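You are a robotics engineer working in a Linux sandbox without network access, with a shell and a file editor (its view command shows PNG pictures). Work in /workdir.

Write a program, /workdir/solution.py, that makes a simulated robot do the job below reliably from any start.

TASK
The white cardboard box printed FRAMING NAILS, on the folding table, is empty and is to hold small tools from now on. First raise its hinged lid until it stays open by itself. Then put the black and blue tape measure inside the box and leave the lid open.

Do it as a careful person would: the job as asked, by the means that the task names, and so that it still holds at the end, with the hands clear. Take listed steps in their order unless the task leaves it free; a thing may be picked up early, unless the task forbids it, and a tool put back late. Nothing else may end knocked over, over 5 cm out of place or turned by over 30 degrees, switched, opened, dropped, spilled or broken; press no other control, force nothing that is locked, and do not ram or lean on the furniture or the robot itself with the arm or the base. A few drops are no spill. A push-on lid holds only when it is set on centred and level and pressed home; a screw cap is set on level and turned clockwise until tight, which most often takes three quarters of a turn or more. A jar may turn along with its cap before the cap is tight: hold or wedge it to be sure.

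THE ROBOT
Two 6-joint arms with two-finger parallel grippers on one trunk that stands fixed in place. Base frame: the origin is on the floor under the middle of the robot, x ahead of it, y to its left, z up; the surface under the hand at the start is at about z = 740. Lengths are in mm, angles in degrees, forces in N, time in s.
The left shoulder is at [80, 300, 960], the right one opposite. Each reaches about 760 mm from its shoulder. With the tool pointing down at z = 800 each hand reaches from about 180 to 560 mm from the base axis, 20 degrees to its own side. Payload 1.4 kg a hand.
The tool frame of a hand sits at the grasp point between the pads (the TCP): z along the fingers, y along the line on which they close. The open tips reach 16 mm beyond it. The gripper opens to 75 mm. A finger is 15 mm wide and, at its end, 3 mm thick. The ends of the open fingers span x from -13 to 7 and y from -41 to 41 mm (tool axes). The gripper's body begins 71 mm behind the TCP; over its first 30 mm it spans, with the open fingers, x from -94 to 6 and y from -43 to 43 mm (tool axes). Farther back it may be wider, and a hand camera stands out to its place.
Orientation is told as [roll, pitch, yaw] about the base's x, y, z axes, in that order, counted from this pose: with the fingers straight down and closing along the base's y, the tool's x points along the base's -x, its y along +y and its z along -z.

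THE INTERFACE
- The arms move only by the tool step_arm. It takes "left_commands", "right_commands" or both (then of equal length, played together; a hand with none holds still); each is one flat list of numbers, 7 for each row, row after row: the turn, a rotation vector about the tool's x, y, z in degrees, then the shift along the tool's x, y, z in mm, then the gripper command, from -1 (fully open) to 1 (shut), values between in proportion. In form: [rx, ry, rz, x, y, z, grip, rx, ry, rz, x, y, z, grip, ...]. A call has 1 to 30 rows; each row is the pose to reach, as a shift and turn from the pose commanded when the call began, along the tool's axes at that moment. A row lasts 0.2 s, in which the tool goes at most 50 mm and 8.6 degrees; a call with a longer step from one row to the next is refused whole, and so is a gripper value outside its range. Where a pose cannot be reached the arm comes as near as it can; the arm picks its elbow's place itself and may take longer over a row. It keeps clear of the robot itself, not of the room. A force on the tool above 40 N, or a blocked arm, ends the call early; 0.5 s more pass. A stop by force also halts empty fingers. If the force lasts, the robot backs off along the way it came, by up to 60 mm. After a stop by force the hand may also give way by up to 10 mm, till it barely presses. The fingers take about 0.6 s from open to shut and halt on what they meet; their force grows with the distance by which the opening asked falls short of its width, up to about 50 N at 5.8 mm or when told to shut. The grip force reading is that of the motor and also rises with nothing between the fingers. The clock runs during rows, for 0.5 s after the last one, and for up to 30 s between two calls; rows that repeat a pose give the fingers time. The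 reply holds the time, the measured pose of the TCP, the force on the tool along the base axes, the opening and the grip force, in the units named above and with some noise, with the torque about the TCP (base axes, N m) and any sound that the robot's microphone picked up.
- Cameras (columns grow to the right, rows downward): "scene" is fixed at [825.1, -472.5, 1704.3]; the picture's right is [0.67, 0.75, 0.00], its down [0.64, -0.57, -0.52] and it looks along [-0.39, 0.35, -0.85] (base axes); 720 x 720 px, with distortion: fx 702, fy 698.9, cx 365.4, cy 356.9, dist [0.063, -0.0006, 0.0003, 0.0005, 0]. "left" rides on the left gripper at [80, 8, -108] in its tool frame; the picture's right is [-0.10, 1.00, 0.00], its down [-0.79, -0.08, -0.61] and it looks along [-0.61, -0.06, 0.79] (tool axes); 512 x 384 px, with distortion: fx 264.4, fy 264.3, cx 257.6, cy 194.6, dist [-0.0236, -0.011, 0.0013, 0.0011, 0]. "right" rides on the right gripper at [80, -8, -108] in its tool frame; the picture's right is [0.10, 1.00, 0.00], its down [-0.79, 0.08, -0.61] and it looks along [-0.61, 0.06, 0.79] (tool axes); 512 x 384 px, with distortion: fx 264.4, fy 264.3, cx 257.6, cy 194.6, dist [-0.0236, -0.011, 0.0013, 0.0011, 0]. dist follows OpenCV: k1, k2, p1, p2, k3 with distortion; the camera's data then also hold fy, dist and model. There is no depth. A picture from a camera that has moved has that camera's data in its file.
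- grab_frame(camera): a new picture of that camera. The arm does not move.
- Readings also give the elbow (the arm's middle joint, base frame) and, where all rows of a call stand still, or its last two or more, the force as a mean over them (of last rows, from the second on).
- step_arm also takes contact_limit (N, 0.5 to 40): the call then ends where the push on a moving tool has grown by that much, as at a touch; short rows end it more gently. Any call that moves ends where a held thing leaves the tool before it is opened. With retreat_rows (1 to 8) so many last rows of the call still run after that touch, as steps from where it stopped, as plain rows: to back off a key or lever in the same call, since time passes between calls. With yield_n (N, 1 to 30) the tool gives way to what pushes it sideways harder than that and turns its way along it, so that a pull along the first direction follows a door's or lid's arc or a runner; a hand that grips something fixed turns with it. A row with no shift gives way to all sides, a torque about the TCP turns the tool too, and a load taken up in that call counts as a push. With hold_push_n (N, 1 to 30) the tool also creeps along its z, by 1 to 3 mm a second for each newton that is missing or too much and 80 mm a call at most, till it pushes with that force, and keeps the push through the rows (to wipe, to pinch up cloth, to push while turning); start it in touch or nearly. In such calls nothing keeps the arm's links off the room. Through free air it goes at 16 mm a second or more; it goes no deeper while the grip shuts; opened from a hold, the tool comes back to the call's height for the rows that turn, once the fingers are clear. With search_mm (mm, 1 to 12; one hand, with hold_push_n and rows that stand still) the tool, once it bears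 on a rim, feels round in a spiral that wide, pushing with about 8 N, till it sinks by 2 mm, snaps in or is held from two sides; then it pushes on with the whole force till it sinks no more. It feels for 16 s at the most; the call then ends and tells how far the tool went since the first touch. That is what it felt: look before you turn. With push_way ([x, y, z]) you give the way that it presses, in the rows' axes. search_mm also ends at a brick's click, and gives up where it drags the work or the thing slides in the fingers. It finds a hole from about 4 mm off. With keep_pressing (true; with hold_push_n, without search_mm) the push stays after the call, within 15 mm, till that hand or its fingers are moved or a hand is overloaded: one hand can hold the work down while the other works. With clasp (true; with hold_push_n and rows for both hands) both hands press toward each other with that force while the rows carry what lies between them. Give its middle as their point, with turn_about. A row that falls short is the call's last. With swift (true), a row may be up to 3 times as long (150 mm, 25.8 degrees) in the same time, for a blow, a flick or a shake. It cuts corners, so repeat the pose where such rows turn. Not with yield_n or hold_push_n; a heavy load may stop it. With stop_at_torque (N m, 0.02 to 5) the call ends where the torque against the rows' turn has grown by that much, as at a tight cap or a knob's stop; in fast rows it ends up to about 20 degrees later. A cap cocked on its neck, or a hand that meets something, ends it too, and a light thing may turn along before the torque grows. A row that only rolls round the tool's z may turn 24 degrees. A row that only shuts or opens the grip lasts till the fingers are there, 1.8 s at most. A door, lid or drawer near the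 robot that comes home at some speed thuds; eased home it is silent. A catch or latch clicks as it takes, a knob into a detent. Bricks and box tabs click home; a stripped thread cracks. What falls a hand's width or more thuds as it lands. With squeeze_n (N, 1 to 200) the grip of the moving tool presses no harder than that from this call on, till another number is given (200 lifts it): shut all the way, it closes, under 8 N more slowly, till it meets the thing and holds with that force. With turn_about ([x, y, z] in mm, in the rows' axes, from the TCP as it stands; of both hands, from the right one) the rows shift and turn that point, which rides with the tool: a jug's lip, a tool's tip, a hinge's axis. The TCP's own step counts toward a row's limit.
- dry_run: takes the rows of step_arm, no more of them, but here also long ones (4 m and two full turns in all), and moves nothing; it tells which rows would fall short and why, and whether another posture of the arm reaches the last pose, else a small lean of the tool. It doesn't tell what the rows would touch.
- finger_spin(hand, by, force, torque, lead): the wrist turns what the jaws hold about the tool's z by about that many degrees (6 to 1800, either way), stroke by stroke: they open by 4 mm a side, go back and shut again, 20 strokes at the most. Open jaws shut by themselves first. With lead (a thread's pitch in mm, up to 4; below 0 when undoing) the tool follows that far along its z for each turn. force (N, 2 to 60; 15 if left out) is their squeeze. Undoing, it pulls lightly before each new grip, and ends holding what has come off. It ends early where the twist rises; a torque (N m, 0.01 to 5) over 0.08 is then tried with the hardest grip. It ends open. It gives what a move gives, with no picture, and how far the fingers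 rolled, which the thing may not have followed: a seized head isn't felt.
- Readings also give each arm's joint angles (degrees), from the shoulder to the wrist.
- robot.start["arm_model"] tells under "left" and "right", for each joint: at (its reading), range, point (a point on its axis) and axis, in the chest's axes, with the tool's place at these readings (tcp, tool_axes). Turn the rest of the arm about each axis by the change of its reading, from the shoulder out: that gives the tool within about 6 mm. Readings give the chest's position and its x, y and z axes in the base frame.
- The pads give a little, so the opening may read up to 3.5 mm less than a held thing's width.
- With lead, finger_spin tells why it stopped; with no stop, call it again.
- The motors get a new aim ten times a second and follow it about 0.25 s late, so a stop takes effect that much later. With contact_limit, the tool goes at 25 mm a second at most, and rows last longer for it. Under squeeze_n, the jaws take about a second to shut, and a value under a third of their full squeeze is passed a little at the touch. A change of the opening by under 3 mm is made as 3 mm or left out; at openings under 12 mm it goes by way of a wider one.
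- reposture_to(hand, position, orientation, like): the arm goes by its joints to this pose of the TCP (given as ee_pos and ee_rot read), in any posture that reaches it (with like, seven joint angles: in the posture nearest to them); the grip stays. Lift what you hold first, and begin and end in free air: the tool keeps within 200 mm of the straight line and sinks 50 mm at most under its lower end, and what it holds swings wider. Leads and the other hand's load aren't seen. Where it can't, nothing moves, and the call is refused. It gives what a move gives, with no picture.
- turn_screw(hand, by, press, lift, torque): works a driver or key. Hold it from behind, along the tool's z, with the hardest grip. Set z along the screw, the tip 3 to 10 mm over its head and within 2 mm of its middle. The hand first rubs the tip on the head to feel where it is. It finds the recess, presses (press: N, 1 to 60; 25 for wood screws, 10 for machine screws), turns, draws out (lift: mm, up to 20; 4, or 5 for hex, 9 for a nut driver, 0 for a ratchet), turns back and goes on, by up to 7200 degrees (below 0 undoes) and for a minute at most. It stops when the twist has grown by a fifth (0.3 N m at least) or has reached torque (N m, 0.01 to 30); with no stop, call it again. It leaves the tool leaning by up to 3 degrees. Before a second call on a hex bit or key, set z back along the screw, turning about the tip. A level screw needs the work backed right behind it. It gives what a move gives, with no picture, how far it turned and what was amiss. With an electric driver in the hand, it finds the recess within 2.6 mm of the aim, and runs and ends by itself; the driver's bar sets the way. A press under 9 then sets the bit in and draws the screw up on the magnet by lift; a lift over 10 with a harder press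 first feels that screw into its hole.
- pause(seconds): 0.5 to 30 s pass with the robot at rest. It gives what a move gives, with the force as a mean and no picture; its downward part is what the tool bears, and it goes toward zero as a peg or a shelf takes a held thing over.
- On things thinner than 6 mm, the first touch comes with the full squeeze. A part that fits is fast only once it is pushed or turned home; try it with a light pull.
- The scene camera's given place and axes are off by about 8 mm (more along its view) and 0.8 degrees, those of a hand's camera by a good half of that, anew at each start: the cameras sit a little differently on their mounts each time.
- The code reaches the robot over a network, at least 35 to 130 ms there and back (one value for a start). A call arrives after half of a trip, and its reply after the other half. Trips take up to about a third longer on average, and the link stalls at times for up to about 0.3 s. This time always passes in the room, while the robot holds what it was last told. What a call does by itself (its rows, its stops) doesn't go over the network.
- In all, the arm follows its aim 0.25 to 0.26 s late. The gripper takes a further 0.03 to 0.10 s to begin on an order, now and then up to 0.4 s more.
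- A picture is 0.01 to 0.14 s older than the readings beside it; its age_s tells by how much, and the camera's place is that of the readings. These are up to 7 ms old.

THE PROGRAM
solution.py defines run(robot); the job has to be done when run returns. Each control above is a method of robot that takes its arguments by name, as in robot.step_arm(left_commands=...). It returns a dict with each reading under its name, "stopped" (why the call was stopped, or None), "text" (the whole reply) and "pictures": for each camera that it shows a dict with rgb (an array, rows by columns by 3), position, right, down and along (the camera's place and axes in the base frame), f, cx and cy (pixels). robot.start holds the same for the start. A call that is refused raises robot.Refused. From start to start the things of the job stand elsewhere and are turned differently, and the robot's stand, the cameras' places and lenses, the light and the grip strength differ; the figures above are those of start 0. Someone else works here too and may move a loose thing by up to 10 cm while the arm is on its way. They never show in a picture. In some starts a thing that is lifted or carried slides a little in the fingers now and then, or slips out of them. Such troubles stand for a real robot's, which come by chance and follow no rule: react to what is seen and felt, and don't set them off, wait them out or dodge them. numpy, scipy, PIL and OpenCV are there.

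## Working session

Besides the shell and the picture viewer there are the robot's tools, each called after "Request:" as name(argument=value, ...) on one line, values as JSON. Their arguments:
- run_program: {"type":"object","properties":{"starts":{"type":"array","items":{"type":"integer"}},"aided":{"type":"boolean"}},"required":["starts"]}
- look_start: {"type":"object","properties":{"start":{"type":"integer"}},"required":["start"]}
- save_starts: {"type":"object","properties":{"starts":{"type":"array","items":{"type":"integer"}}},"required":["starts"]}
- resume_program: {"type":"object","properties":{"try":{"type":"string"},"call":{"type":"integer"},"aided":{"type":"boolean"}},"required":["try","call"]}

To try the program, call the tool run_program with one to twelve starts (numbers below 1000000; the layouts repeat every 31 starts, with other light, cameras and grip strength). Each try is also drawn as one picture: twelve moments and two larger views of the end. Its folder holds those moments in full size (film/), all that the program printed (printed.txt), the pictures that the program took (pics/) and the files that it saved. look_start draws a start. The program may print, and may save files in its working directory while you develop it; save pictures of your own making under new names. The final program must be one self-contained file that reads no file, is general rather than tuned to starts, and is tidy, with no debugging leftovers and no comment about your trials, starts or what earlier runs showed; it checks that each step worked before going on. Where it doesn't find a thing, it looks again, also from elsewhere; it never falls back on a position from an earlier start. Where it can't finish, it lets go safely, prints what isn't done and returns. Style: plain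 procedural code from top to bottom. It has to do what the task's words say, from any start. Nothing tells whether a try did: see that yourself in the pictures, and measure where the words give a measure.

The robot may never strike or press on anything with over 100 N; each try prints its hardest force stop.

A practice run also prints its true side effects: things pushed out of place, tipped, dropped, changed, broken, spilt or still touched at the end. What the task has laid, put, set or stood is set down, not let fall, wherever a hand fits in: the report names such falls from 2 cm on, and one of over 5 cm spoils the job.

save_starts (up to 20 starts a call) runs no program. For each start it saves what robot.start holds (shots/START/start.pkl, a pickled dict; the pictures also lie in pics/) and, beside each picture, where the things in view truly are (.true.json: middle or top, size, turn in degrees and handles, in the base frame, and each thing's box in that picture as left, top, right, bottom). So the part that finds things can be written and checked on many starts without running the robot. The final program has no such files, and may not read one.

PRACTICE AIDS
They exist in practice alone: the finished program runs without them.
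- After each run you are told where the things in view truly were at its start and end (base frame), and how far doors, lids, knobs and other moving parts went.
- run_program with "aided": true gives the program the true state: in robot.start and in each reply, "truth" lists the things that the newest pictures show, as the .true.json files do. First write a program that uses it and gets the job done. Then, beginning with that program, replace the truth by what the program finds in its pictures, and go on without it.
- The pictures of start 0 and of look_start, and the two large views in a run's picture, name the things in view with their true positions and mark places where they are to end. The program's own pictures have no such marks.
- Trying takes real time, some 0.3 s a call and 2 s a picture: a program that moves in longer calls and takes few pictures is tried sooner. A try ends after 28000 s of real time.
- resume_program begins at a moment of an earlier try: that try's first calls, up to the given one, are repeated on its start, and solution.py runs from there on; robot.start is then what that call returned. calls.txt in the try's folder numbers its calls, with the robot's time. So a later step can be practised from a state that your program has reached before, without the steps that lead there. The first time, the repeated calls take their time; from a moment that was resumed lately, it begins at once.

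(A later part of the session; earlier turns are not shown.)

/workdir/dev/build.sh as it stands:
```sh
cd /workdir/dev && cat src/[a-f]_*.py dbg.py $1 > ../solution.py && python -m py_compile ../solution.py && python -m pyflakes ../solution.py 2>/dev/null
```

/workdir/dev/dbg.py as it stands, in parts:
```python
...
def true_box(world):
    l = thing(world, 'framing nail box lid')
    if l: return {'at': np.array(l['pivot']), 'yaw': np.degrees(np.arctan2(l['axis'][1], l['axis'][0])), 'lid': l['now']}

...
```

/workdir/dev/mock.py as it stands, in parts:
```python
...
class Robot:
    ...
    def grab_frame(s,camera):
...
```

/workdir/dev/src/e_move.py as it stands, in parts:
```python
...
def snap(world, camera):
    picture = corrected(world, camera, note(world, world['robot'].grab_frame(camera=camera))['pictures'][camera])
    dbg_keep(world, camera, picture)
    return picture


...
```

Request:
run_program(starts=[400,401,402,403,404,405,406,407,408,409,410,333])

```text
start 400: the program ran to its end; ended at 95 s after 46 calls; force stops 0; side effects: none; picture: runs/028_start400/film.png
truly, at the start (base frame, mm): framing nail box lid middle [466.0, -146.0, 826.0], turned to -0.0 degrees (shut 0.0, open 125.0); tape measure middle [435.0, 98.0, 773.0], turned 33.0 degrees; framing nail box middle [466.0, -148.0, 782.0], turned -170.0 degrees; hammer middle [565.0, 220.0, 756.0], turned 94.0 degrees; blue water beaker middle [675.0, 240.0, 870.0], turned 90.0 degrees; battery charger middle [375.0, 570.0, 779.0], turned 98.0 degrees; black tool case lid middle [618.0, -555.0, 933.0], turned to -0.0 degrees (shut 0.0, open 115.0); black tool case middle [615.0, -555.0, 832.0], turned 87.0 degrees; battery pack middle [539.0, 603.0,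 766.0], turned 110.0 degrees; ear defenders middle [690.0, 550.0, 781.0], turned 170.0 degrees
truly, at the end (base frame, mm): framing nail box lid middle [489.0, -274.0, 896.0], turned to 118.0 degrees (shut 0.0, open 125.0); tape measure middle [445.0, -172.0, 776.0], turned -73.0 degrees; framing nail box inside top [469.0, -156.0, 743.0], turned -170.0 degrees; black tool case lid middle [618.0, -555.0, 933.0], turned to -0.0 degrees (shut 0.0, open 115.0); black tool case middle [615.0, -555.0, 832.0], turned 87.0 degrees; hammer middle [565.0, 220.0, 756.0], turned 94.0 degrees
truly, parts that move: framing nail box lid turns from 0 (shut) to 125 (open) degrees: -0 at the start, -0 to 118 on the way, 118 at the end; black tool case lid turns from 0 (shut) to 115 (open) degrees: -0 at the start, -0 to -0 on the way, -0 at the end; long lag screw tub lid turns from 0 (shut) to 115 (open) degrees: -0 at the start, -0 to -0 on the way, -0 at the end; short lag screw tub lid turns from 0 (shut) to 115 (open) degrees: -0 at the start, -0 to -0 on the way, -0 at the end
The lid is open and the tape measure is in the box.

start 401: the program ran to its end; ended at 98 s after 54 calls; force stops 0; side effects: none; picture: runs/028_start401/film.png
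truly, at the start (base frame, mm): framing nail box lid middle [408.0, -176.0, 826.0], turned to -0.0 degrees (shut 0.0, open 125.0); tape measure middle [440.0, 182.0, 773.0], turned -10.0 degrees; framing nail box middle [410.0, -176.0, 782.0], turned -93.0 degrees; hammer middle [565.0, 220.0, 756.0], turned 94.0 degrees; blue water beaker middle [675.0, 240.0, 870.0], turned 90.0 degrees; battery charger middle [375.0, 570.0, 779.0], turned 98.0 degrees; black tool case lid middle [618.0, -555.0, 933.0], turned to -0.0 degrees (shut 0.0, open 115.0); black tool case middle [615.0, -555.0, 832.0], turned 87.0 degrees; battery pack middle [539.0, 603.0, 766.0], turned 110.0 degrees; ear defenders middle [690.0, 550.0, 781.0], turned 170.0 degrees; spirit level middle [750.0, -550.0, 854.0], turned 91.0 degrees
truly, at the end (base frame, mm): framing nail box lid middle [533.0, -181.0, 896.0], turned to 119.0 degrees (shut 0.0, open 125.0); tape measure middle [419.0, -119.0, 776.0], turned -62.0 degrees; framing nail box inside top [412.0, -176.0, 743.0], turned -93.0 degrees; black tool case lid middle [618.0, -555.0, 933.0], turned to -0.0 degrees (shut 0.0, open 115.0); framing nail box middle [412.0, -176.0, 782.0], turned -93.0 degrees; black tool case middle [615.0, -555.0, 832.0], turned 87.0 degrees
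truly, parts that move: framing nail box lid turns from 0 (shut) to 125 (open) degrees: -0 at the start, -0 to 119 on the way, 119 at the end; black tool case lid turns from 0 (shut) to 115 (open) degrees: -0 at the start, -0 to -0 on the way, -0 at the end; short lag screw tub lid turns from 0 (shut) to 115 (open) degrees: -0 at the start, -0 to -0 on the way, -0 at the end; long lag screw tub lid turns from 0 (shut) to 115 (open) degrees: -0 at the start, -0 to -0 on the way, -0 at the end
The lid is open and the tape measure is in the box.

start 402: the program ran to its end; ended at 91 s after 45 calls; force stops 0; side effects: none; picture: runs/028_start402/film.png
truly, at the start (base frame, mm): framing nail box lid middle [519.0, -174.0, 826.0], turned to -0.0 degrees (shut 0.0, open 125.0); tape measure middle [355.0, 162.0, 773.0], turned -106.0 degrees; hammer middle [515.0, 170.0, 756.0], turned 94.0 degrees; framing nail box middle [521.0, -174.0, 782.0], turned -92.0 degrees; blue water beaker middle [625.0, 190.0, 870.0], turned 90.0 degrees; battery charger middle [325.0, 520.0, 779.0], turned 98.0 degrees; battery pack middle [489.0, 553.0, 766.0], turned 110.0 degrees; black tool case lid middle [568.0, -605.0, 933.0], turned to -0.0 degrees (shut 0.0, open 115.0); black tool case middle [565.0, -605.0, 832.0], turned 87.0 degrees; ear defenders middle [640.0, 500.0, 781.0], turned 170.0 degrees; spirit level middle [700.0, -600.0, 854.0], turned 91.0 degrees; two-inch lag screw middle [790.0, -92.0, 831.0], turned 2.0 degrees
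truly, at the end (base frame, mm): framing nail box lid middle [645.0, -178.0, 897.0], turned to 117.5 degrees (shut 0.0, open 125.0); tape measure middle [541.0, -170.0, 776.0], turned 179.0 degrees; battery charger middle [325.0, 520.0, 779.0], turned 98.0 degrees; black tool case lid middle [568.0, -605.0, 933.0], turned to -0.0 degrees (shut 0.0, open 115.0); battery pack middle [489.0, 553.0, 766.0], turned 110.0 degrees; black tool case middle [565.0, -605.0, 832.0], turned 87.0 degrees; hammer middle [515.0, 170.0, 756.0], turned 94.0 degrees
truly, parts that move: framing nail box lid turns from 0 (shut) to 125 (open) degrees: -0 at the start, -0 to 117.5 on the way, 117.5 at the end; black tool case lid turns from 0 (shut) to 115 (open) degrees: -0 at the start, -0 to -0 on the way, -0 at the end; short lag screw tub lid turns from 0 (shut) to 115 (open) degrees: -0 at the start, -0 to -0 on the way, -0 at the end; long lag screw tub lid turns from 0 (shut) to 115 (open) degrees: -0 at the start, -0 to -0 on the way, -0 at the end
The lid is open and the tape measure is in the box.

start 403: the program ran to its end; ended at 85 s after 42 calls; force stops 0; side effects: none; picture: runs/028_start403/film.png
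truly, at the start (base frame, mm): framing nail box lid middle [573.0, -246.0, 826.0], turned to -0.0 degrees (shut 0.0, open 125.0); tape measure middle [433.0, 71.0, 773.0], turned -180.0 degrees; battery charger middle [375.0, 470.0, 779.0], turned 98.0 degrees; framing nail box middle [572.0, -245.0, 782.0], turned 24.0 degrees; hammer middle [565.0, 120.0, 756.0], turned 94.0 degrees; battery pack middle [539.0, 503.0, 766.0], turned 110.0 degrees; blue water beaker middle [675.0, 140.0, 870.0], turned 90.0 degrees; ear defenders middle [690.0, 450.0, 781.0], turned 170.0 degrees; black tool case lid middle [618.0, -655.0, 933.0], turned to -0.0 degrees (shut 0.0, open 115.0); black tool case middle [615.0, -655.0, 832.0], turned 87.0 degrees
truly, at the end (base frame, mm): framing nail box lid middle [522.0, -133.0, 895.0], turned to 120.2 degrees (shut 0.0, open 125.0); tape measure middle [557.0, -254.0, 776.0], turned 180.0 degrees; battery charger middle [375.0, 470.0, 779.0], turned 98.0 degrees; battery pack middle [539.0, 503.0, 766.0], turned 110.0 degrees; black tool case lid middle [618.0, -655.0, 933.0], turned to -0.0 degrees (shut 0.0, open 115.0)
truly, parts that move: framing nail box lid turns from 0 (shut) to 125 (open) degrees: -0 at the start, -0 to 120.2 on the way, 120.2 at the end; black tool case lid turns from 0 (shut) to 115 (open) degrees: -0 at the start, -0 to -0 on the way, -0 at the end; short lag screw tub lid turns from 0 (shut) to 115 (open) degrees: -0 at the start, -0 to -0 on the way, -0 at the end; long lag screw tub lid turns from 0 (shut) to 115 (open) degrees: -0 at the start, -0 to -0 on the way, -0 at the end
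The lid is open and the tape measure is in the box.

start 404: the program ran to its end; ended at 106 s after 49 calls; force stops 0; side effects: none; picture: runs/028_start404/film.png
truly, at the start (base frame, mm): framing nail box lid middle [624.0, -176.0, 826.0], turned to -0.0 degrees (shut 0.0, open 125.0); tape measure middle [378.0, 191.0, 773.0], turned -2.0 degrees; hammer middle [565.0, 170.0, 756.0], turned 94.0 degrees; battery charger middle [375.0, 520.0, 779.0], turned 98.0 degrees; framing nail box middle [625.0, -175.0, 782.0], turned -65.0 degrees; blue water beaker middle [675.0, 190.0, 870.0], turned 90.0 degrees; battery pack middle [539.0, 553.0, 766.0], turned 110.0 degrees; black tool case lid middle [618.0, -605.0, 933.0], turned to -0.0 degrees (shut 0.0, open 115.0); black tool case middle [615.0, -605.0, 832.0], turned 87.0 degrees; ear defenders middle [690.0, 500.0, 781.0], turned 170.0 degrees
truly, at the end (base frame, mm): framing nail box lid middle [737.0, -122.0, 896.0], turned to 119.0 degrees (shut 0.0, open 125.0); tape measure middle [630.0, -155.0, 776.0], turned 30.0 degrees; battery charger middle [375.0, 520.0, 779.0], turned 98.0 degrees; black tool case lid middle [618.0, -605.0, 933.0], turned to -0.0 degrees (shut 0.0, open 115.0)
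truly, parts that move: framing nail box lid turns from 0 (shut) to 125 (open) degrees: -0 at the start, -0 to 119 on the way, 119 at the end; black tool case lid turns from 0 (shut) to 115 (open) degrees: -0 at the start, -0 to -0 on the way, -0 at the end; short lag screw tub lid turns from 0 (shut) to 115 (open) degrees: -0 at the start, -0 to -0 on the way, -0 at the end; long lag screw tub lid turns from 0 (shut) to 115 (open) degrees: -0 at the start, -0 to -0 on the way, -0 at the end
The lid is open and the tape measure is in the box.

start 405: the program ran to its end; ended at 88 s after 46 calls; force stops 0; side effects: none; picture: runs/028_start405/film.png
truly, at the start (base frame, mm): framing nail box lid middle [463.0, -206.0, 826.0], turned to -0.0 degrees (shut 0.0, open 125.0); tape measure middle [447.0, 116.0, 773.0], turned -150.0 degrees; framing nail box middle [465.0, -206.0, 782.0], turned -81.0 degrees; hammer middle [565.0, 170.0, 756.0], turned 94.0 degrees; battery charger middle [375.0, 520.0, 779.0], turned 98.0 degrees; blue water beaker middle [675.0, 190.0, 870.0], turned 90.0 degrees; battery pack middle [539.0, 553.0, 766.0], turned 110.0 degrees; black tool case lid middle [618.0, -605.0, 933.0], turned to -0.0 degrees (shut 0.0, open 115.0); black tool case middle [615.0, -605.0, 832.0], turned 87.0 degrees; ear defenders middle [690.0, 500.0, 781.0], turned 170.0 degrees
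truly, at the end (base frame, mm): framing nail box lid middle [586.0, -188.0, 897.0], turned to 117.0 degrees (shut 0.0, open 125.0); tape measure middle [494.0, -222.0, 776.0], turned 177.0 degrees; framing nail box inside top [469.0, -206.0, 743.0], turned -81.0 degrees; battery charger middle [375.0, 520.0, 779.0], turned 98.0 degrees; black tool case lid middle [618.0, -605.0, 933.0], turned to -0.0 degrees (shut 0.0, open 115.0); battery pack middle [539.0, 553.0, 766.0], turned 110.0 degrees
truly, parts that move: framing nail box lid turns from 0 (shut) to 125 (open) degrees: -0 at the start, -0 to 117 on the way, 117 at the end; black tool case lid turns from 0 (shut) to 115 (open) degrees: -0 at the start, -0 to -0 on the way, -0 at the end; short lag screw tub lid turns from 0 (shut) to 115 (open) degrees: -0 at the start, -0 to -0 on the way, -0 at the end; long lag screw tub lid turns from 0 (shut) to 115 (open) degrees: -0 at the start, -0 to -0 on the way, -0 at the end
The lid is open and the tape measure is in the box.

start 406: the program ran to its end; ended at 91 s after 45 calls; force stops 0; side effects: none; picture: runs/028_start406/film.png
truly, at the start (base frame, mm): framing nail box lid middle [457.0, -205.0, 826.0], turned to -0.0 degrees (shut 0.0, open 125.0); tape measure middle [241.0, 88.0, 773.0], turned 74.0 degrees; framing nail box middle [457.0, -203.0, 782.0], turned 8.0 degrees; hammer middle [515.0, 170.0, 756.0], turned 94.0 degrees; blue water beaker middle [625.0, 190.0, 870.0], turned 90.0 degrees; battery charger middle [325.0, 520.0, 779.0], turned 98.0 degrees; battery pack middle [489.0, 553.0, 766.0], turned 110.0 degrees; black tool case lid middle [568.0, -605.0, 933.0], turned to -0.0 degrees (shut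 0.0, open 115.0); black tool case middle [565.0, -605.0, 832.0], turned 87.0 degrees; ear defenders middle [640.0, 500.0, 781.0], turned 170.0 degrees; spirit level middle [700.0, -600.0, 854.0], turned 91.0 degrees; two-inch lag screw middle [790.0, -92.0, 831.0], turned 2.0 degrees
truly, at the end (base frame, mm): framing nail box lid middle [441.0, -80.0, 894.0], turned to 120.8 degrees (shut 0.0, open 125.0); tape measure middle [457.0, -190.0, 776.0], turned 14.0 degrees; battery charger middle [325.0, 520.0, 779.0], turned 98.0 degrees; black tool case lid middle [568.0, -605.0, 933.0], turned to -0.0 degrees (shut 0.0, open 115.0); battery pack middle [489.0, 553.0, 766.0], turned 110.0 degrees; black tool case middle [565.0, -605.0, 832.0], turned 87.0 degrees
truly, parts that move: framing nail box lid turns from 0 (shut) to 125 (open) degrees: -0 at the start, -0 to 120.8 on the way, 120.8 at the end; black tool case lid turns from 0 (shut) to 115 (open) degrees: -0 at the start, -0 to -0 on the way, -0 at the end; short lag screw tub lid turns from 0 (shut) to 115 (open) degrees: -0 at the start, -0 to -0 on the way, -0 at the end; long lag screw tub lid turns from 0 (shut) to 115 (open) degrees: -0 at the start, -0 to -0 on the way, -0 at the end
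The lid is open and the tape measure is in the box.

start 407: the program ran to its end; ended at 95 s after 47 calls; force stops 0; side effects: none; picture: runs/028_start407/film.png
truly, at the start (base frame, mm): framing nail box lid middle [605.0, -224.0, 826.0], turned to -0.0 degrees (shut 0.0, open 125.0); tape measure middle [397.0, 203.0, 773.0], turned -154.0 degrees; hammer middle [565.0, 170.0, 756.0], turned 94.0 degrees; battery charger middle [375.0, 520.0, 779.0], turned 98.0 degrees; framing nail box middle [606.0, -223.0, 782.0], turned -56.0 degrees; blue water beaker middle [675.0, 190.0, 870.0], turned 90.0 degrees; battery pack middle [539.0, 553.0, 766.0], turned 110.0 degrees; black tool case lid middle [618.0, -605.0, 933.0], turned to -0.0 degrees (shut 0.0, open 115.0); black tool case middle [615.0, -605.0, 832.0], turned 87.0 degrees; ear defenders middle [690.0, 500.0, 781.0], turned 170.0 degrees
truly, at the end (base frame, mm): framing nail box lid middle [709.0, -155.0, 898.0], turned to 116.1 degrees (shut 0.0, open 125.0); tape measure middle [620.0, -218.0, 776.0], turned -152.0 degrees; framing nail box inside top [612.0, -220.0, 743.0], turned -56.0 degrees; battery charger middle [375.0, 520.0, 779.0], turned 98.0 degrees; battery pack middle [539.0, 553.0, 766.0], turned 110.0 degrees; black tool case lid middle [618.0, -605.0, 933.0], turned to -0.0 degrees (shut 0.0, open 115.0)
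truly, parts that move: framing nail box lid turns from 0 (shut) to 125 (open) degrees: -0 at the start, -0 to 116.1 on the way, 116.1 at the end; black tool case lid turns from 0 (shut) to 115 (open) degrees: -0 at the start, -0 to -0 on the way, -0 at the end; short lag screw tub lid turns from 0 (shut) to 115 (open) degrees: -0 at the start, -0 to -0 on the way, -0 at the end; long lag screw tub lid turns from 0 (shut) to 115 (open) degrees: -0 at the start, -0 to -0 on the way, -0 at the end
The lid is open and the tape measure is in the box.

start 408: the program ran to its end; ended at 849 s after 361 calls; force stops 0; side effects: none; picture: runs/028_start408/film.png
truly, at the start (base frame, mm): framing nail box lid middle [373.0, -247.0, 826.0], turned to -0.0 degrees (shut 0.0, open 125.0); tape measure middle [448.0, 91.0, 773.0], turned -37.0 degrees; framing nail box middle [374.0, -246.0, 782.0], turned -24.0 degrees; battery charger middle [375.0, 470.0, 779.0], turned 98.0 degrees; hammer middle [565.0, 120.0, 756.0], turned 94.0 degrees; battery pack middle [539.0, 503.0, 766.0], turned 110.0 degrees; blue water beaker middle [675.0, 140.0, 870.0], turned 90.0 degrees; ear defenders middle [690.0, 450.0, 781.0], turned 170.0 degrees; black tool case lid middle [618.0, -655.0, 933.0], turned to -0.0 degrees (shut 0.0, open 115.0); black tool case middle [615.0, -655.0, 832.0], turned 87.0 degrees
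truly, at the end (base frame, mm): framing nail box lid middle [424.0, -136.0, 896.0], turned to 118.7 degrees (shut 0.0, open 125.0); tape measure middle [366.0, 100.0, 756.0], turned -20.0 degrees; framing nail box middle [374.0, -246.0, 782.0], turned -24.0 degrees; black tool case lid middle [618.0, -655.0, 933.0], turned to -0.0 degrees (shut 0.0, open 115.0)
truly, parts that move: framing nail box lid turns from 0 (shut) to 125 (open) degrees: -0 at the start, -0 to 118.7 on the way, 118.7 at the end; black tool case lid turns from 0 (shut) to 115 (open) degrees: -0 at the start, -0 to -0 on the way, -0 at the end; short lag screw tub lid turns from 0 (shut) to 115 (open) degrees: -0 at the start, -0 to -0 on the way, -0 at the end
Not done: the tape measure is not in the box.

start 409: the program ran to its end; ended at 96 s after 51 calls; force stops 0; side effects: none; picture: runs/028_start409/film.png
truly, at the start (base frame, mm): framing nail box lid middle [540.0, -157.0, 826.0], turned to -0.0 degrees (shut 0.0, open 125.0); tape measure middle [390.0, 203.0, 773.0], turned 49.0 degrees; hammer middle [565.0, 170.0, 756.0], turned 94.0 degrees; framing nail box middle [539.0, -156.0, 782.0], turned 49.0 degrees; battery charger middle [375.0, 520.0, 779.0], turned 98.0 degrees; blue water beaker middle [675.0, 190.0, 870.0], turned 90.0 degrees; battery pack middle [539.0, 553.0, 766.0], turned 110.0 degrees; black tool case lid middle [618.0, -605.0, 933.0], turned to -0.0 degrees (shut 0.0, open 115.0); black tool case middle [615.0, -605.0, 832.0], turned 87.0 degrees; ear defenders middle [690.0, 500.0, 781.0], turned 170.0 degrees
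truly, at the end (base frame, mm): framing nail box lid middle [445.0, -73.0, 896.0], turned to 118.2 degrees (shut 0.0, open 125.0); tape measure middle [527.0, -161.0, 776.0], turned 40.0 degrees; framing nail box inside top [536.0, -151.0, 743.0], turned 49.0 degrees; battery charger middle [375.0, 520.0, 779.0], turned 98.0 degrees; black tool case lid middle [618.0, -605.0, 933.0], turned to -0.0 degrees (shut 0.0, open 115.0); battery pack middle [539.0, 553.0, 766.0], turned 110.0 degrees
truly, parts that move: framing nail box lid turns from 0 (shut) to 125 (open) degrees: -0 at the start, -0 to 118.2 on the way, 118.2 at the end; black tool case lid turns from 0 (shut) to 115 (open) degrees: -0 at the start, -0 to -0 on the way, -0 at the end; long lag screw tub lid turns from 0 (shut) to 115 (open) degrees: -0 at the start, -0 to -0 on the way, -0 at the end
The lid is open and the tape measure is in the box.

start 410: the program ran to its end; ended at 94 s after 44 calls; force stops 0; side effects: none; picture: runs/028_start410/film.png
truly, at the start (base frame, mm): framing nail box lid middle [470.0, -195.0, 826.0], turned to -0.0 degrees (shut 0.0, open 125.0); tape measure middle [406.0, 123.0, 773.0], turned -95.0 degrees; framing nail box middle [470.0, -197.0, 782.0], turned -176.0 degrees; hammer middle [515.0, 120.0, 756.0], turned 94.0 degrees; battery charger middle [325.0, 470.0, 779.0], turned 98.0 degrees; battery pack middle [489.0, 503.0, 766.0], turned 110.0 degrees; blue water beaker middle [625.0, 140.0, 870.0], turned 90.0 degrees; ear defenders middle [640.0, 450.0, 781.0], turned 170.0 degrees; black tool case lid middle [568.0, -655.0, 933.0], turned to -0.0 degrees (shut 0.0, open 115.0); black tool case middle [565.0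, -655.0, 832.0], turned 87.0 degrees; two-inch lag screw middle [790.0, -142.0, 831.0], turned 2.0 degrees; three-inch lag screw middle [776.0, -101.0, 750.0], turned 96.0 degrees; two-inch lag screw middle [793.0, -85.0, 831.0], turned 4.0 degrees
truly, at the end (base frame, mm): framing nail box lid middle [479.0, -320.0, 896.0], turned to 117.9 degrees (shut 0.0, open 125.0); tape measure middle [463.0, -211.0, 776.0], turned 108.0 degrees; framing nail box inside top [468.0, -201.0, 743.0], turned -175.0 degrees; battery charger middle [325.0, 470.0, 779.0], turned 98.0 degrees; battery pack middle [489.0, 503.0, 766.0], turned 110.0 degrees; black tool case lid middle [568.0, -655.0, 933.0], turned to -0.0 degrees (shut 0.0, open 115.0); black tool case middle [565.0, -655.0, 832.0], turned 87.0 degrees; framing nail box middle [468.0, -201.0, 782.0], turned -175.0 degrees
truly, parts that move: framing nail box lid turns from 0 (shut) to 125 (open) degrees: -0 at the start, -0 to 117.9 on the way, 117.9 at the end; black tool case lid turns from 0 (shut) to 115 (open) degrees: -0 at the start, -0 to -0 on the way, -0 at the end; short lag screw tub lid turns from 0 (shut) to 115 (open) degrees: -0 at the start, -0 to -0 on the way, -0 at the end; long lag screw tub lid turns from 0 (shut) to 115 (open) degrees: -0 at the start, -0 to -0 on the way, -0 at the end
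The lid is open and the tape measure is in the box.

start 333: the program ran to its end; ended at 229 s after 114 calls; force stops 0; side effects: none; picture: runs/028_start333/film.png
truly, at the start (base frame, mm): framing nail box lid middle [585.0, -124.0, 826.0], turned to -0.0 degrees (shut 0.0, open 125.0); tape measure middle [436.0, 313.0, 773.0], turned -82.0 degrees; hammer middle [565.0, 270.0, 756.0], turned 94.0 degrees; blue water beaker middle [675.0, 290.0, 870.0], turned 90.0 degrees; framing nail box middle [584.0, -125.0, 782.0], turned 142.0 degrees; black tool case lid middle [618.0, -505.0, 933.0], turned to -0.0 degrees (shut 0.0, open 115.0); black tool case middle [615.0, -505.0, 832.0], turned 87.0 degrees; battery charger middle [375.0, 620.0, 779.0], turned 98.0 degrees; battery pack middle [539.0, 653.0, 766.0], turned 110.0 degrees; spirit level middle [750.0, -500.0, 854.0], turned 91.0 degrees; level rest block middle [750.0, -505.0, 784.0], turned 91.0 degrees
truly, at the end (base frame, mm): framing nail box lid middle [509.0, -224.0, 895.0], turned to 120.1 degrees (shut 0.0, open 125.0); tape measure middle [558.0, -113.0, 759.0], turned -22.0 degrees; battery charger middle [375.0, 620.0, 779.0], turned 98.0 degrees; black tool case lid middle [618.0, -505.0, 933.0], turned to -0.0 degrees (shut 0.0, open 115.0); black tool case middle [615.0, -505.0, 832.0], turned 87.0 degrees; hammer middle [565.0, 270.0, 756.0], turned 94.0 degrees
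truly, parts that move: framing nail box lid turns from 0 (shut) to 125 (open) degrees: -0 at the start, -0 to 120.1 on the way, 120.1 at the end; black tool case lid turns from 0 (shut) to 115 (open) degrees: -0 at the start, -0 to -0 on the way, -0 at the end; short lag screw tub lid turns from 0 (shut) to 115 (open) degrees: -0 at the start, -0 to -0 on the way, -0 at the end; long lag screw tub lid turns from 0 (shut) to 115 (open) degrees: -0 at the start, -0 to -0 on the way, -0 at the end
The lid is open and the tape measure is in the box.
```

View /workdir/runs/028_start408/film.png

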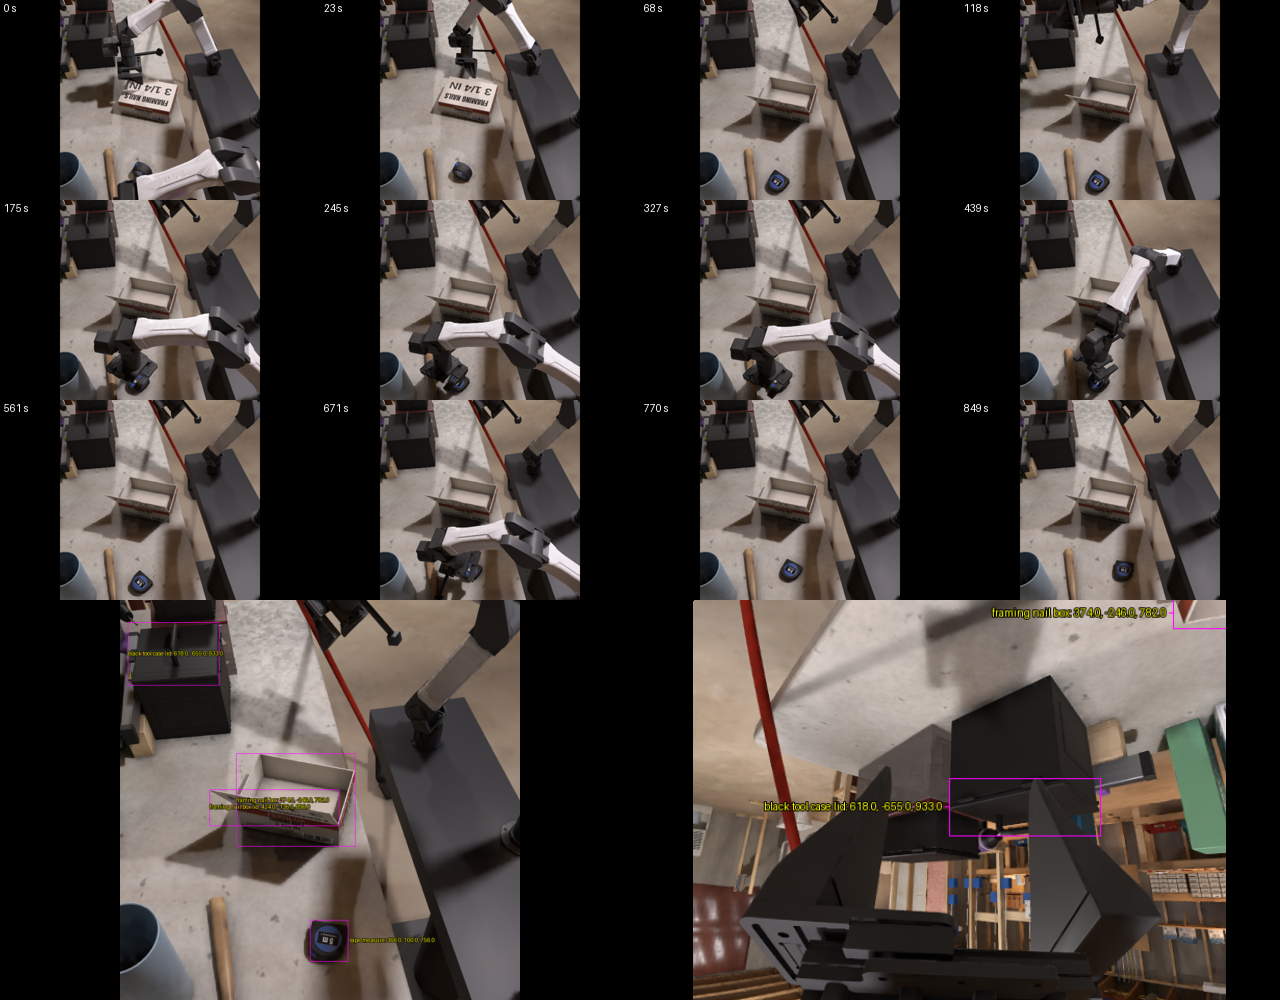

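```bash
cd /workdir/runs/028_start408; ls; cat printed.txt; head -120 calls.txt | cut -c1-220; ls pics | head -80; cat /workdir/dev/sheet.py; cat /workdir/dev/dbg.py
```

```text
calls.txt
film
film.png
pics
printed.txt
solution.py
Not done: the tape measure is not in the box.
1 2.8 s step_arm
2 2.8 s grab_frame
3 6.2 s step_arm
4 6.3 s grab_frame
5 8.9 s step_arm
6 9.0 s grab_frame
7 12.2 s step_arm
8 12.3 s grab_frame
9 12.4 s grab_frame
10 20.2 s step_arm
11 20.3 s grab_frame
12 20.6 s grab_frame
13 21.9 s step_arm
14 23.1 s step_arm
15 23.1 s grab_frame
16 24.9 s step_arm
17 31.4 s step_arm
18 32.4 s step_arm
19 36.3 s step_arm
20 36.3 s grab_frame
21 45.7 s step_arm
22 47.0 s step_arm
23 47.1 s grab_frame
24 49.6 s step_arm
25 49.7 s grab_frame
26 53.5 s step_arm
27 55.5 s step_arm
28 57.5 s step_arm
29 59.0 s step_arm
30 60.9 s step_arm
31 67.9 s step_arm
32 68.7 s step_arm
33 68.7 s grab_frame
34 77.9 s step_arm
35 78.6 s step_arm
36 78.7 s grab_frame
37 80.8 s step_arm
38 80.8 s grab_frame
39 82.8 s step_arm
40 82.9 s grab_frame
41 85.6 s step_arm
42 86.3 s step_arm
43 87.1 s step_arm
44 87.9 s step_arm
45 89.6 s step_arm
46 96.3 s step_arm
47 103.2 s step_arm
48 105.5 s step_arm
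49 105.6 s grab_frame
50 107.9 s step_arm
51 107.9 s grab_frame
52 110.1 s step_arm
53 117.8 s step_arm
54 121.9 s step_arm
55 128.9 s step_arm
56 130.0 s step_arm
57 130.1 s grab_frame
58 131.8 s step_arm
59 139.5 s step_arm
60 140.5 s step_arm
61 147.4 s step_arm
62 149.8 s step_arm
63 149.8 s grab_frame
64 152.1 s step_arm
65 152.2 s grab_frame
66 154.6 s step_arm
67 161.5 s step_arm
68 165.6 s step_arm
69 165.7 s grab_frame
70 174.9 s step_arm
71 175.8 s step_arm
72 175.9 s grab_frame
73 178.0 s step_arm
74 178.1 s grab_frame
75 180.6 s step_arm
76 180.7 s grab_frame
77 183.1 s step_arm
78 190.8 s step_arm
79 192.0 s step_arm
80 192.1 s grab_frame
81 193.8 s step_arm
82 201.6 s step_arm
83 202.9 s step_arm
84 209.9 s step_arm
85 212.2 s step_arm
86 212.2 s grab_frame
87 214.6 s step_arm
88 214.6 s grab_frame
89 217.1 s step_arm
90 219.2 s step_arm
91 220.0 s step_arm
92 220.0 s grab_frame
93 221.7 s step_arm
94 228.7 s step_arm
95 232.8 s step_arm
96 232.9 s grab_frame
97 242.1 s step_arm
98 243.1 s step_arm
99 243.1 s grab_frame
100 245.2 s step_arm
101 245.3 s grab_frame
102 247.9 s step_arm
103 255.6 s step_arm
104 256.3 s step_arm
105 256.4 s grab_frame
106 258.2 s step_arm
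107 265.9 s step_arm
108 267.0 s step_arm
109 274.0 s step_arm
110 276.3 s step_arm
111 277.1 s step_arm
112 277.1 s grab_frame
113 279.0 s step_arm
114 286.8 s step_arm
115 290.8 s step_arm
116 297.7 s step_arm
117 300.1 s step_arm
118 300.2 s grab_frame
119 301.9 s step_arm
120 308.9 s step_arm
000_left.json
000_left.png
000_right.json
000_right.png
000_scene.json
000_scene.png
002_right.json
002_right.png
005_right.json
005_right.png
007_left.json
007_left.png
010_left.json
010_left.png
011_scene.json
011_scene.png
014_right.json
014_right.png
015_scene.json
015_scene.png
018_scene.json
018_scene.png
024_scene.json
024_scene.png
028_right.json
028_right.png
030_right.json
030_right.png
041_scene.json
041_scene.png
045_left.json
045_left.png
047_left.json
047_left.png
049_left.json
049_left.png
062_right.json
062_right.png
064_right.json
064_right.png
073_left.json
073_left.png
081_right.json
081_right.png
083_right.json
083_right.png
088_scene.json
088_scene.png
092_left.json
092_left.png
094_left.json
094_left.png
096_left.json
096_left.png
101_left.json
101_left.png
109_right.json
109_right.png
111_right.json
111_right.png
115_right.json
115_right.png
120_scene.json
120_scene.png
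123_left.json
123_left.png
126_left.json
126_left.png
130_left.json
130_left.png
139_right.json
139_right.png
146_left.json
146_left.png
151_scene.json
151_scene.png
155_left.json
155_left.png
158_left.json
158_left.png
import sys,glob,cv2,numpy as np
run,s=int(sys.argv[1]),int(sys.argv[2]); d=f'/workdir/runs/{run:03d}_start{s}/pics/'
fs=sorted(glob.glob(d+'*.png')); print([f.split('/')[-1][:-4] for f in fs])
pick=[f for a in sys.argv[3:] for f in fs if f.split('/')[-1].startswith(a)]
ims=[]
for f in pick:
    im=cv2.imread(f); k=min(512/im.shape[1],420/im.shape[0]); im=cv2.resize(im,None,fx=k,fy=k,interpolation=cv2.INTER_AREA)
    c=np.zeros((420,512,3),np.uint8); c[:im.shape[0],:im.shape[1]]=im; cv2.putText(c,f.split('/')[-1][:-4],(5,20),0,0.6,(0,255,255),2); ims.append(c)
if ims:
    while len(ims)%3: ims.append(ims[0]*0)
    cv2.imwrite('z.png',np.vstack([np.hstack(ims[i:i+3]) for i in range(0,len(ims),3)]))

import pickle

def thing(world, name):
    for t in world['reply'].get('truth') or []:
        world.setdefault('truth', {})[t['name']] = t
    return world.get('truth', {}).get(name)

def true_box(world):
    l = thing(world, 'framing nail box lid')
    if l: return {'at': np.array(l['pivot']), 'yaw': np.degrees(np.arctan2(l['axis'][1], l['axis'][0])), 'lid': l['now']}

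def dbg_box(world, box):
    if not box: return 'None'
    b = true_box(world)
    if not b: return '%s %.0f lid %.0f %s' % (box_middle(box)[:2].round(), box['yaw'], box['lid'], np.round(box.get('dbg', 0)))
    return 'err %s %.0f lid %.0f %s' % ((box_middle(box) - box_middle(b))[:2].round(), (box['yaw'] - b['yaw'] + 180) % 360 - 180, box['lid'], np.round(box.get('dbg', 0)))

def dbg_tape(world, tape):
    if not tape: return 'None'
    t = thing(world, 'tape measure'); p, h, w = grip_on(tape)
    if not t: return '%s %.0f w%.0f score %.2f' % (tape['at'].round(), h, w, tape['dbg'][0])
    return 'err %s %.0f w%.0f score %.2f' % ((tape['at'] - t['centre']).round(), (h - t['yaw'] + 90) % 180 - 90, w, tape['dbg'][0])

def dbg_keep(world, camera, picture):
    thing(world, '')
    world.setdefault('kept', []).append({'camera': camera, 'picture': dict(picture, rgb=cv2.imencode('.png', picture['rgb'])[1]), 'truth': dict(world.get('truth', {})), 'box': world['box'], 'tape': world['tape'], 'time': world.get('time', 0)})

def dbg_end(world, undone):
    dbg(world, 'end', str(undone))
    pickle.dump(world['kept'], open('kept.pkl', 'wb'))

def dbg(world, hand, text):
    b = true_box(world); r = world['reply']; t = thing(world, 'tape measure')
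    extra = ''
    if b:
        b0 = world.setdefault('box0', b)
        now = ' | lid %.0f shift %s %.0f' % (b['lid'], ((box_middle(b) - box_middle(b0)) @ box_axes(b0)).round() + 0, (b['yaw'] - b0['yaw'] + 180) % 360 - 180 + 0.001)
        if now != world.get('box_was'): extra = world['box_was'] = now
    if t and (t['centre'], t['yaw'], t['tilt']) != world.get('tape_was'):
        extra += ' | tape %s %s %s' % (t['centre'], t['yaw'], t['tilt']); world['tape_was'] = (t['centre'], t['yaw'], t['tilt'])
    world['time'] = r.get('time', world.get('time', 0))
    open('log.txt', 'a').write('%5.1f %s %s%s\n' % (world['time'], hand, text, extra))
```

```bash
cd /workdir/dev; md5sum ../solution.py final_v3.py; python sheet.py 28 408 028 030 041 045 047 049 062 064 073 081 083 092 >/dev/null; cat probe.py
```

```text
38924a52daa512e13f7bccec950883d8  ../solution.py
38924a52daa512e13f7bccec950883d8  final_v3.py
def run(robot):
    s = robot.start
    print(s['text'][:700])
    r = robot.grab_frame(camera='right')
    for t in r.get('truth') or []:
        if 'tape' in t['name'] or t['name'] == 'framing nail box':
            print({k: t[k] for k in t if k in ('name', 'centre', 'yaw', 'tilt')})
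```

View /workdir/dev/z.png

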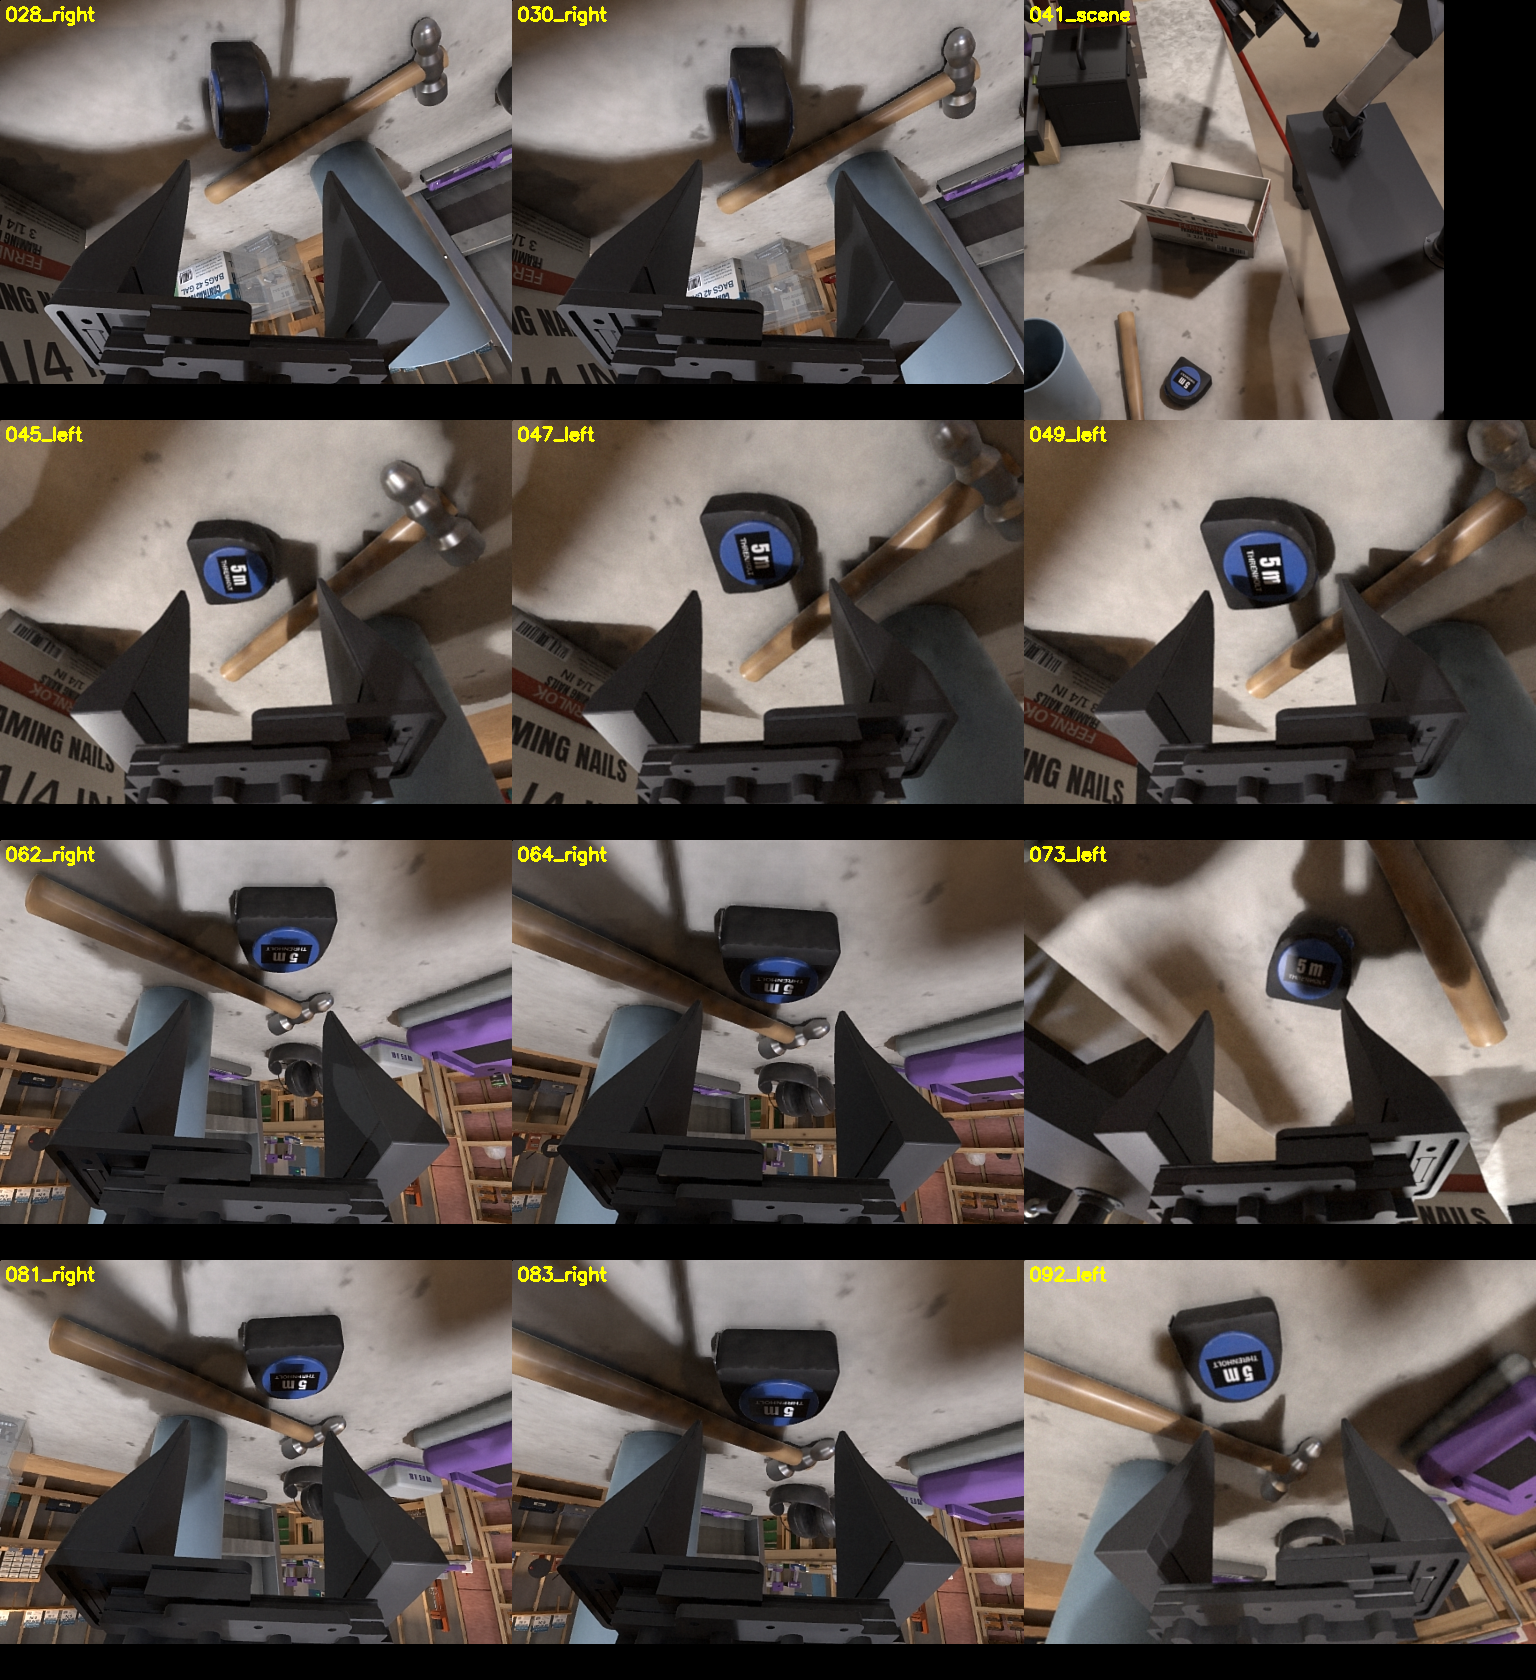

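```bash
cd /workdir/dev; cat > x_resume.py <<'E'

_run = run
def run(robot):
    class R:
        pass
    r = R()
    for n in ('step_arm', 'grab_frame', 'Refused', 'pause'):
        setattr(r, n, getattr(robot, n))
    start = dict(robot.pause(seconds=0.5)); pics = {}
    for c in ('scene', 'left', 'right'):
        pics[c] = robot.grab_frame(camera=c)['pictures'][c]
    r.start = dict(start, pictures=pics)
    global take_stock
    _ts = take_stock; n = [0]
    def take_stock(world, pictures):
        n[0] += 1
        u = _ts(world, pictures)
        return u if n[0] <= ROUNDS or not u else 'debug: not found'
    _run(r)
ROUNDS = 3
E
sh build.sh x_resume.py; ls -la ../solution.py
```

```text
-rw-r--r-- 1 agent agent 80525 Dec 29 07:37 ../solution.py
```

Request:
resume_program(try="028_start408", call=33, aided=true)

```text
start 408: the program ran to its end; ended at 185 s after 56 calls; force stops 0; side effects: tape measure was let fall 4 cm into its place; picture: runs/029_start408/film.png
truly, at the start (base frame, mm): framing nail box lid middle [373.0, -247.0, 826.0], turned to -0.0 degrees (shut 0.0, open 125.0); tape measure middle [448.0, 91.0, 773.0], turned -37.0 degrees; framing nail box middle [374.0, -246.0, 782.0], turned -24.0 degrees; battery charger middle [375.0, 470.0, 779.0], turned 98.0 degrees; hammer middle [565.0, 120.0, 756.0], turned 94.0 degrees; battery pack middle [539.0, 503.0, 766.0], turned 110.0 degrees; blue water beaker middle [675.0, 140.0, 870.0], turned 90.0 degrees; ear defenders middle [690.0, 450.0, 781.0], turned 170.0 degrees; black tool case lid middle [618.0, -655.0, 933.0], turned to -0.0 degrees (shut 0.0, open 115.0); black tool case middle [615.0, -655.0, 832.0], turned 87.0 degrees
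truly, at the end (base frame, mm): framing nail box lid middle [424.0, -136.0, 896.0], turned to 118.7 degrees (shut 0.0, open 125.0); tape measure middle [472.0, 128.0, 756.0], turned -45.0 degrees; framing nail box inside top [374.0, -246.0, 743.0], turned -24.0 degrees; battery charger middle [375.0, 470.0, 779.0], turned 98.0 degrees; battery pack middle [539.0, 503.0, 766.0], turned 110.0 degrees
truly, parts that move: framing nail box lid turns from 0 (shut) to 125 (open) degrees: -0 at the start, -0 to 118.7 on the way, 118.7 at the end; black tool case lid turns from 0 (shut) to 115 (open) degrees: -0 at the start, -0 to -0 on the way, -0 at the end
Not done: the box was not found.
```

```bash
cd /workdir/dev; cat src/b_zbox.py | sed -n 95,161p; cat ../runs/029_start408/log.txt | head
```

```text
    field = edge_field(picture['rgb'])

    def box_at(values):
        x, y, yaw, lid = values
        return {'at': [x, y, before['at'][2]] - turn(Z, yaw) @ [0, BOX_DEPTH / 2, 0], 'yaw': yaw,
                'lid': max(lid, min(before['lid'], LID_AJAR))}

    def misfit(values):
        return lid_surprise(values[3], before) - edge_match(picture, field, box_at(values), in_front).sum()

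    def refined(places):
        return best_fit(misfit, [[*place, lid] for place in places for lid in LID_ANGLES], [2, 2, 1, 1.5])

    stayed, moved = refined([[*box_middle(before)[:2], before['yaw']]]), refined(rim_guesses(picture, before, span))
    box = box_at(moved[1] if moved[0] < stayed[0] - 12 else stayed[1])
    box['dbg'] = [part.sum() for part in np.split(edge_match(picture, field, box, in_front), [len(TRAY_EDGES)])]
    return box if shows_box(edge_match(picture, field, box, in_front)) else None


def read_open_box_from_hand(picture, before):
    """The box with the angle of its lid if a hand's camera, which is aimed only roughly, shows it where it was."""
    middle, coarse, fine = box_middle(before), edge_field(picture['rgb'], 2.5), edge_field(picture['rgb'])

    def match(values, field):
        aim, orbit = Rotation.from_rotvec([values[:3], [*values[3:5], 0]], degrees=True).as_matrix()
        view = dict(picture, position=middle + orbit @ (picture['position'] - middle) * (1 + values[5] / 100),
                    **{name: orbit @ aim @ picture[name] for name in ('right', 'down', 'along')})
        return edge_match(view, field, dict(before, lid=max(values[6], LID_AJAR)), [])

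    def misfit(values, field):
        return (values[3:6] ** 2).sum() / 12 + lid_surprise(values[6], before) - match(values, field).sum()

    def refined(start, field, step):
        return best_fit(lambda values: misfit(values, field), [np.r_[start[:6], lid] for lid in LID_ANGLES],
                        [step] * 3 + [2 * step] * 4)

    aims = grid(np.arange(-9, 10, 1.5), np.arange(-9, 10, 1.5), range(-6, 7, 3)) @ camera_axes(picture).T
    starts = sorted((np.r_[aim, 0, 0, 0, before['lid']] for aim in aims), key=lambda v: misfit(v, coarse))[:8]
    _, best = min((refined(refined(start, coarse, 1.5)[1], fine, 0.6) for start in starts), key=lambda fit: fit[0])
    before = dict(before, dbg=[*best[:3], *(part.sum() for part in np.split(match(best, fine), [len(TRAY_EDGES)]))])
    return dict(before, lid=best[6]) if shows_box(match(best, fine)) and np.linalg.norm(best[:3]) < 10 else None


def find_shut_box(picture, near, span):
    """The box, found by the lettering on its shut or barely raised lid within span of a point, or None."""
    guess = search_lettering(picture, near, span, np.arange(0, 360, 5))
    count, origin, axes = fit_lettering(picture, guess['at'], lid_axes(guess), 15)
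    lid, yaw = np.degrees([np.arctan2(axes[2, 1], axes[2, 2]), np.arctan2(axes[1, 0], axes[0, 0])])
    # An open lid seen from behind also fits as its own mirror image, which slopes down or floats over the box.
    if count < 25 or lid < -9 or abs(origin[2] - TABLE - BOX_HEIGHT) > 50:
        return None
    lid = lid if lid > 8 else 0.0
    centre = turn(Z, yaw) @ turn(X, lid) @ [0, BOX_DEPTH / 2, LID_THICKNESS]
    pixel = project(picture, origin + axes @ [0, BOX_DEPTH / 2, LID_THICKNESS])
    return {'at': point_at_height(picture, pixel, TABLE + BOX_HEIGHT + centre[2]) - centre, 'yaw': yaw, 'lid': lid}


def find_box(picture, before, in_front):
    """The box as the picture shows it, or None; before is how it was last seen, if it was."""
    if not before:
        return find_shut_box(picture, TABLE_MIDDLE, 450)
    return find_shut_box(picture, box_middle(before), 130) or find_open_box(picture, before, 130, in_front)


def box_has_moved(before, now):
    shift = np.linalg.norm(box_middle(now) - box_middle(before))
    return shift > 12 or angle_between(box_axes(now), box_axes(before)) > 6
  0.0 box None | lid 119 shift [0. 0. 0.] 0 | tape [472.0, 128.0, 756.0] -45.0 90
  0.0 end the box was not found
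```

```bash
cd /workdir/dev; python - <<'E'
s=open('x_resume.py').read()
s=s.replace("""        n[0] += 1
""","""        n[0] += 1
        if n[0] == 1:
            snap(world, 'scene'); world['box'] = true_box(world)
""")
open('x_resume.py','w').write(s)
E
sh build.sh x_resume.py
```

```text
(no output)
```

Request:
resume_program(try="028_start408", call=33, aided=true)

```text
start 408: the program ran to its end; ended at 303 s after 94 calls; force stops 0; side effects: tape measure was let fall 4 cm into its place; picture: runs/030_start408/film.png
truly, at the start (base frame, mm): framing nail box lid middle [373.0, -247.0, 826.0], turned to -0.0 degrees (shut 0.0, open 125.0); tape measure middle [448.0, 91.0, 773.0], turned -37.0 degrees; framing nail box middle [374.0, -246.0, 782.0], turned -24.0 degrees; battery charger middle [375.0, 470.0, 779.0], turned 98.0 degrees; hammer middle [565.0, 120.0, 756.0], turned 94.0 degrees; battery pack middle [539.0, 503.0, 766.0], turned 110.0 degrees; blue water beaker middle [675.0, 140.0, 870.0], turned 90.0 degrees; ear defenders middle [690.0, 450.0, 781.0], turned 170.0 degrees; black tool case lid middle [618.0, -655.0, 933.0], turned to -0.0 degrees (shut 0.0, open 115.0); black tool case middle [615.0, -655.0, 832.0], turned 87.0 degrees
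truly, at the end (base frame, mm): framing nail box lid middle [424.0, -136.0, 896.0], turned to 118.7 degrees (shut 0.0, open 125.0); tape measure middle [472.0, 128.0, 756.0], turned -45.0 degrees; battery charger middle [375.0, 470.0, 779.0], turned 98.0 degrees; framing nail box middle [374.0, -246.0, 782.0], turned -24.0 degrees; battery pack middle [539.0, 503.0, 766.0], turned 110.0 degrees; black tool case lid middle [618.0, -655.0, 933.0], turned to -0.0 degrees (shut 0.0, open 115.0)
truly, parts that move: framing nail box lid turns from 0 (shut) to 125 (open) degrees: -0 at the start, -0 to 118.7 on the way, 118.7 at the end; black tool case lid turns from 0 (shut) to 115 (open) degrees: -0 at the start, -0 to -0 on the way, -0 at the end
Not done: debug: not found.
```

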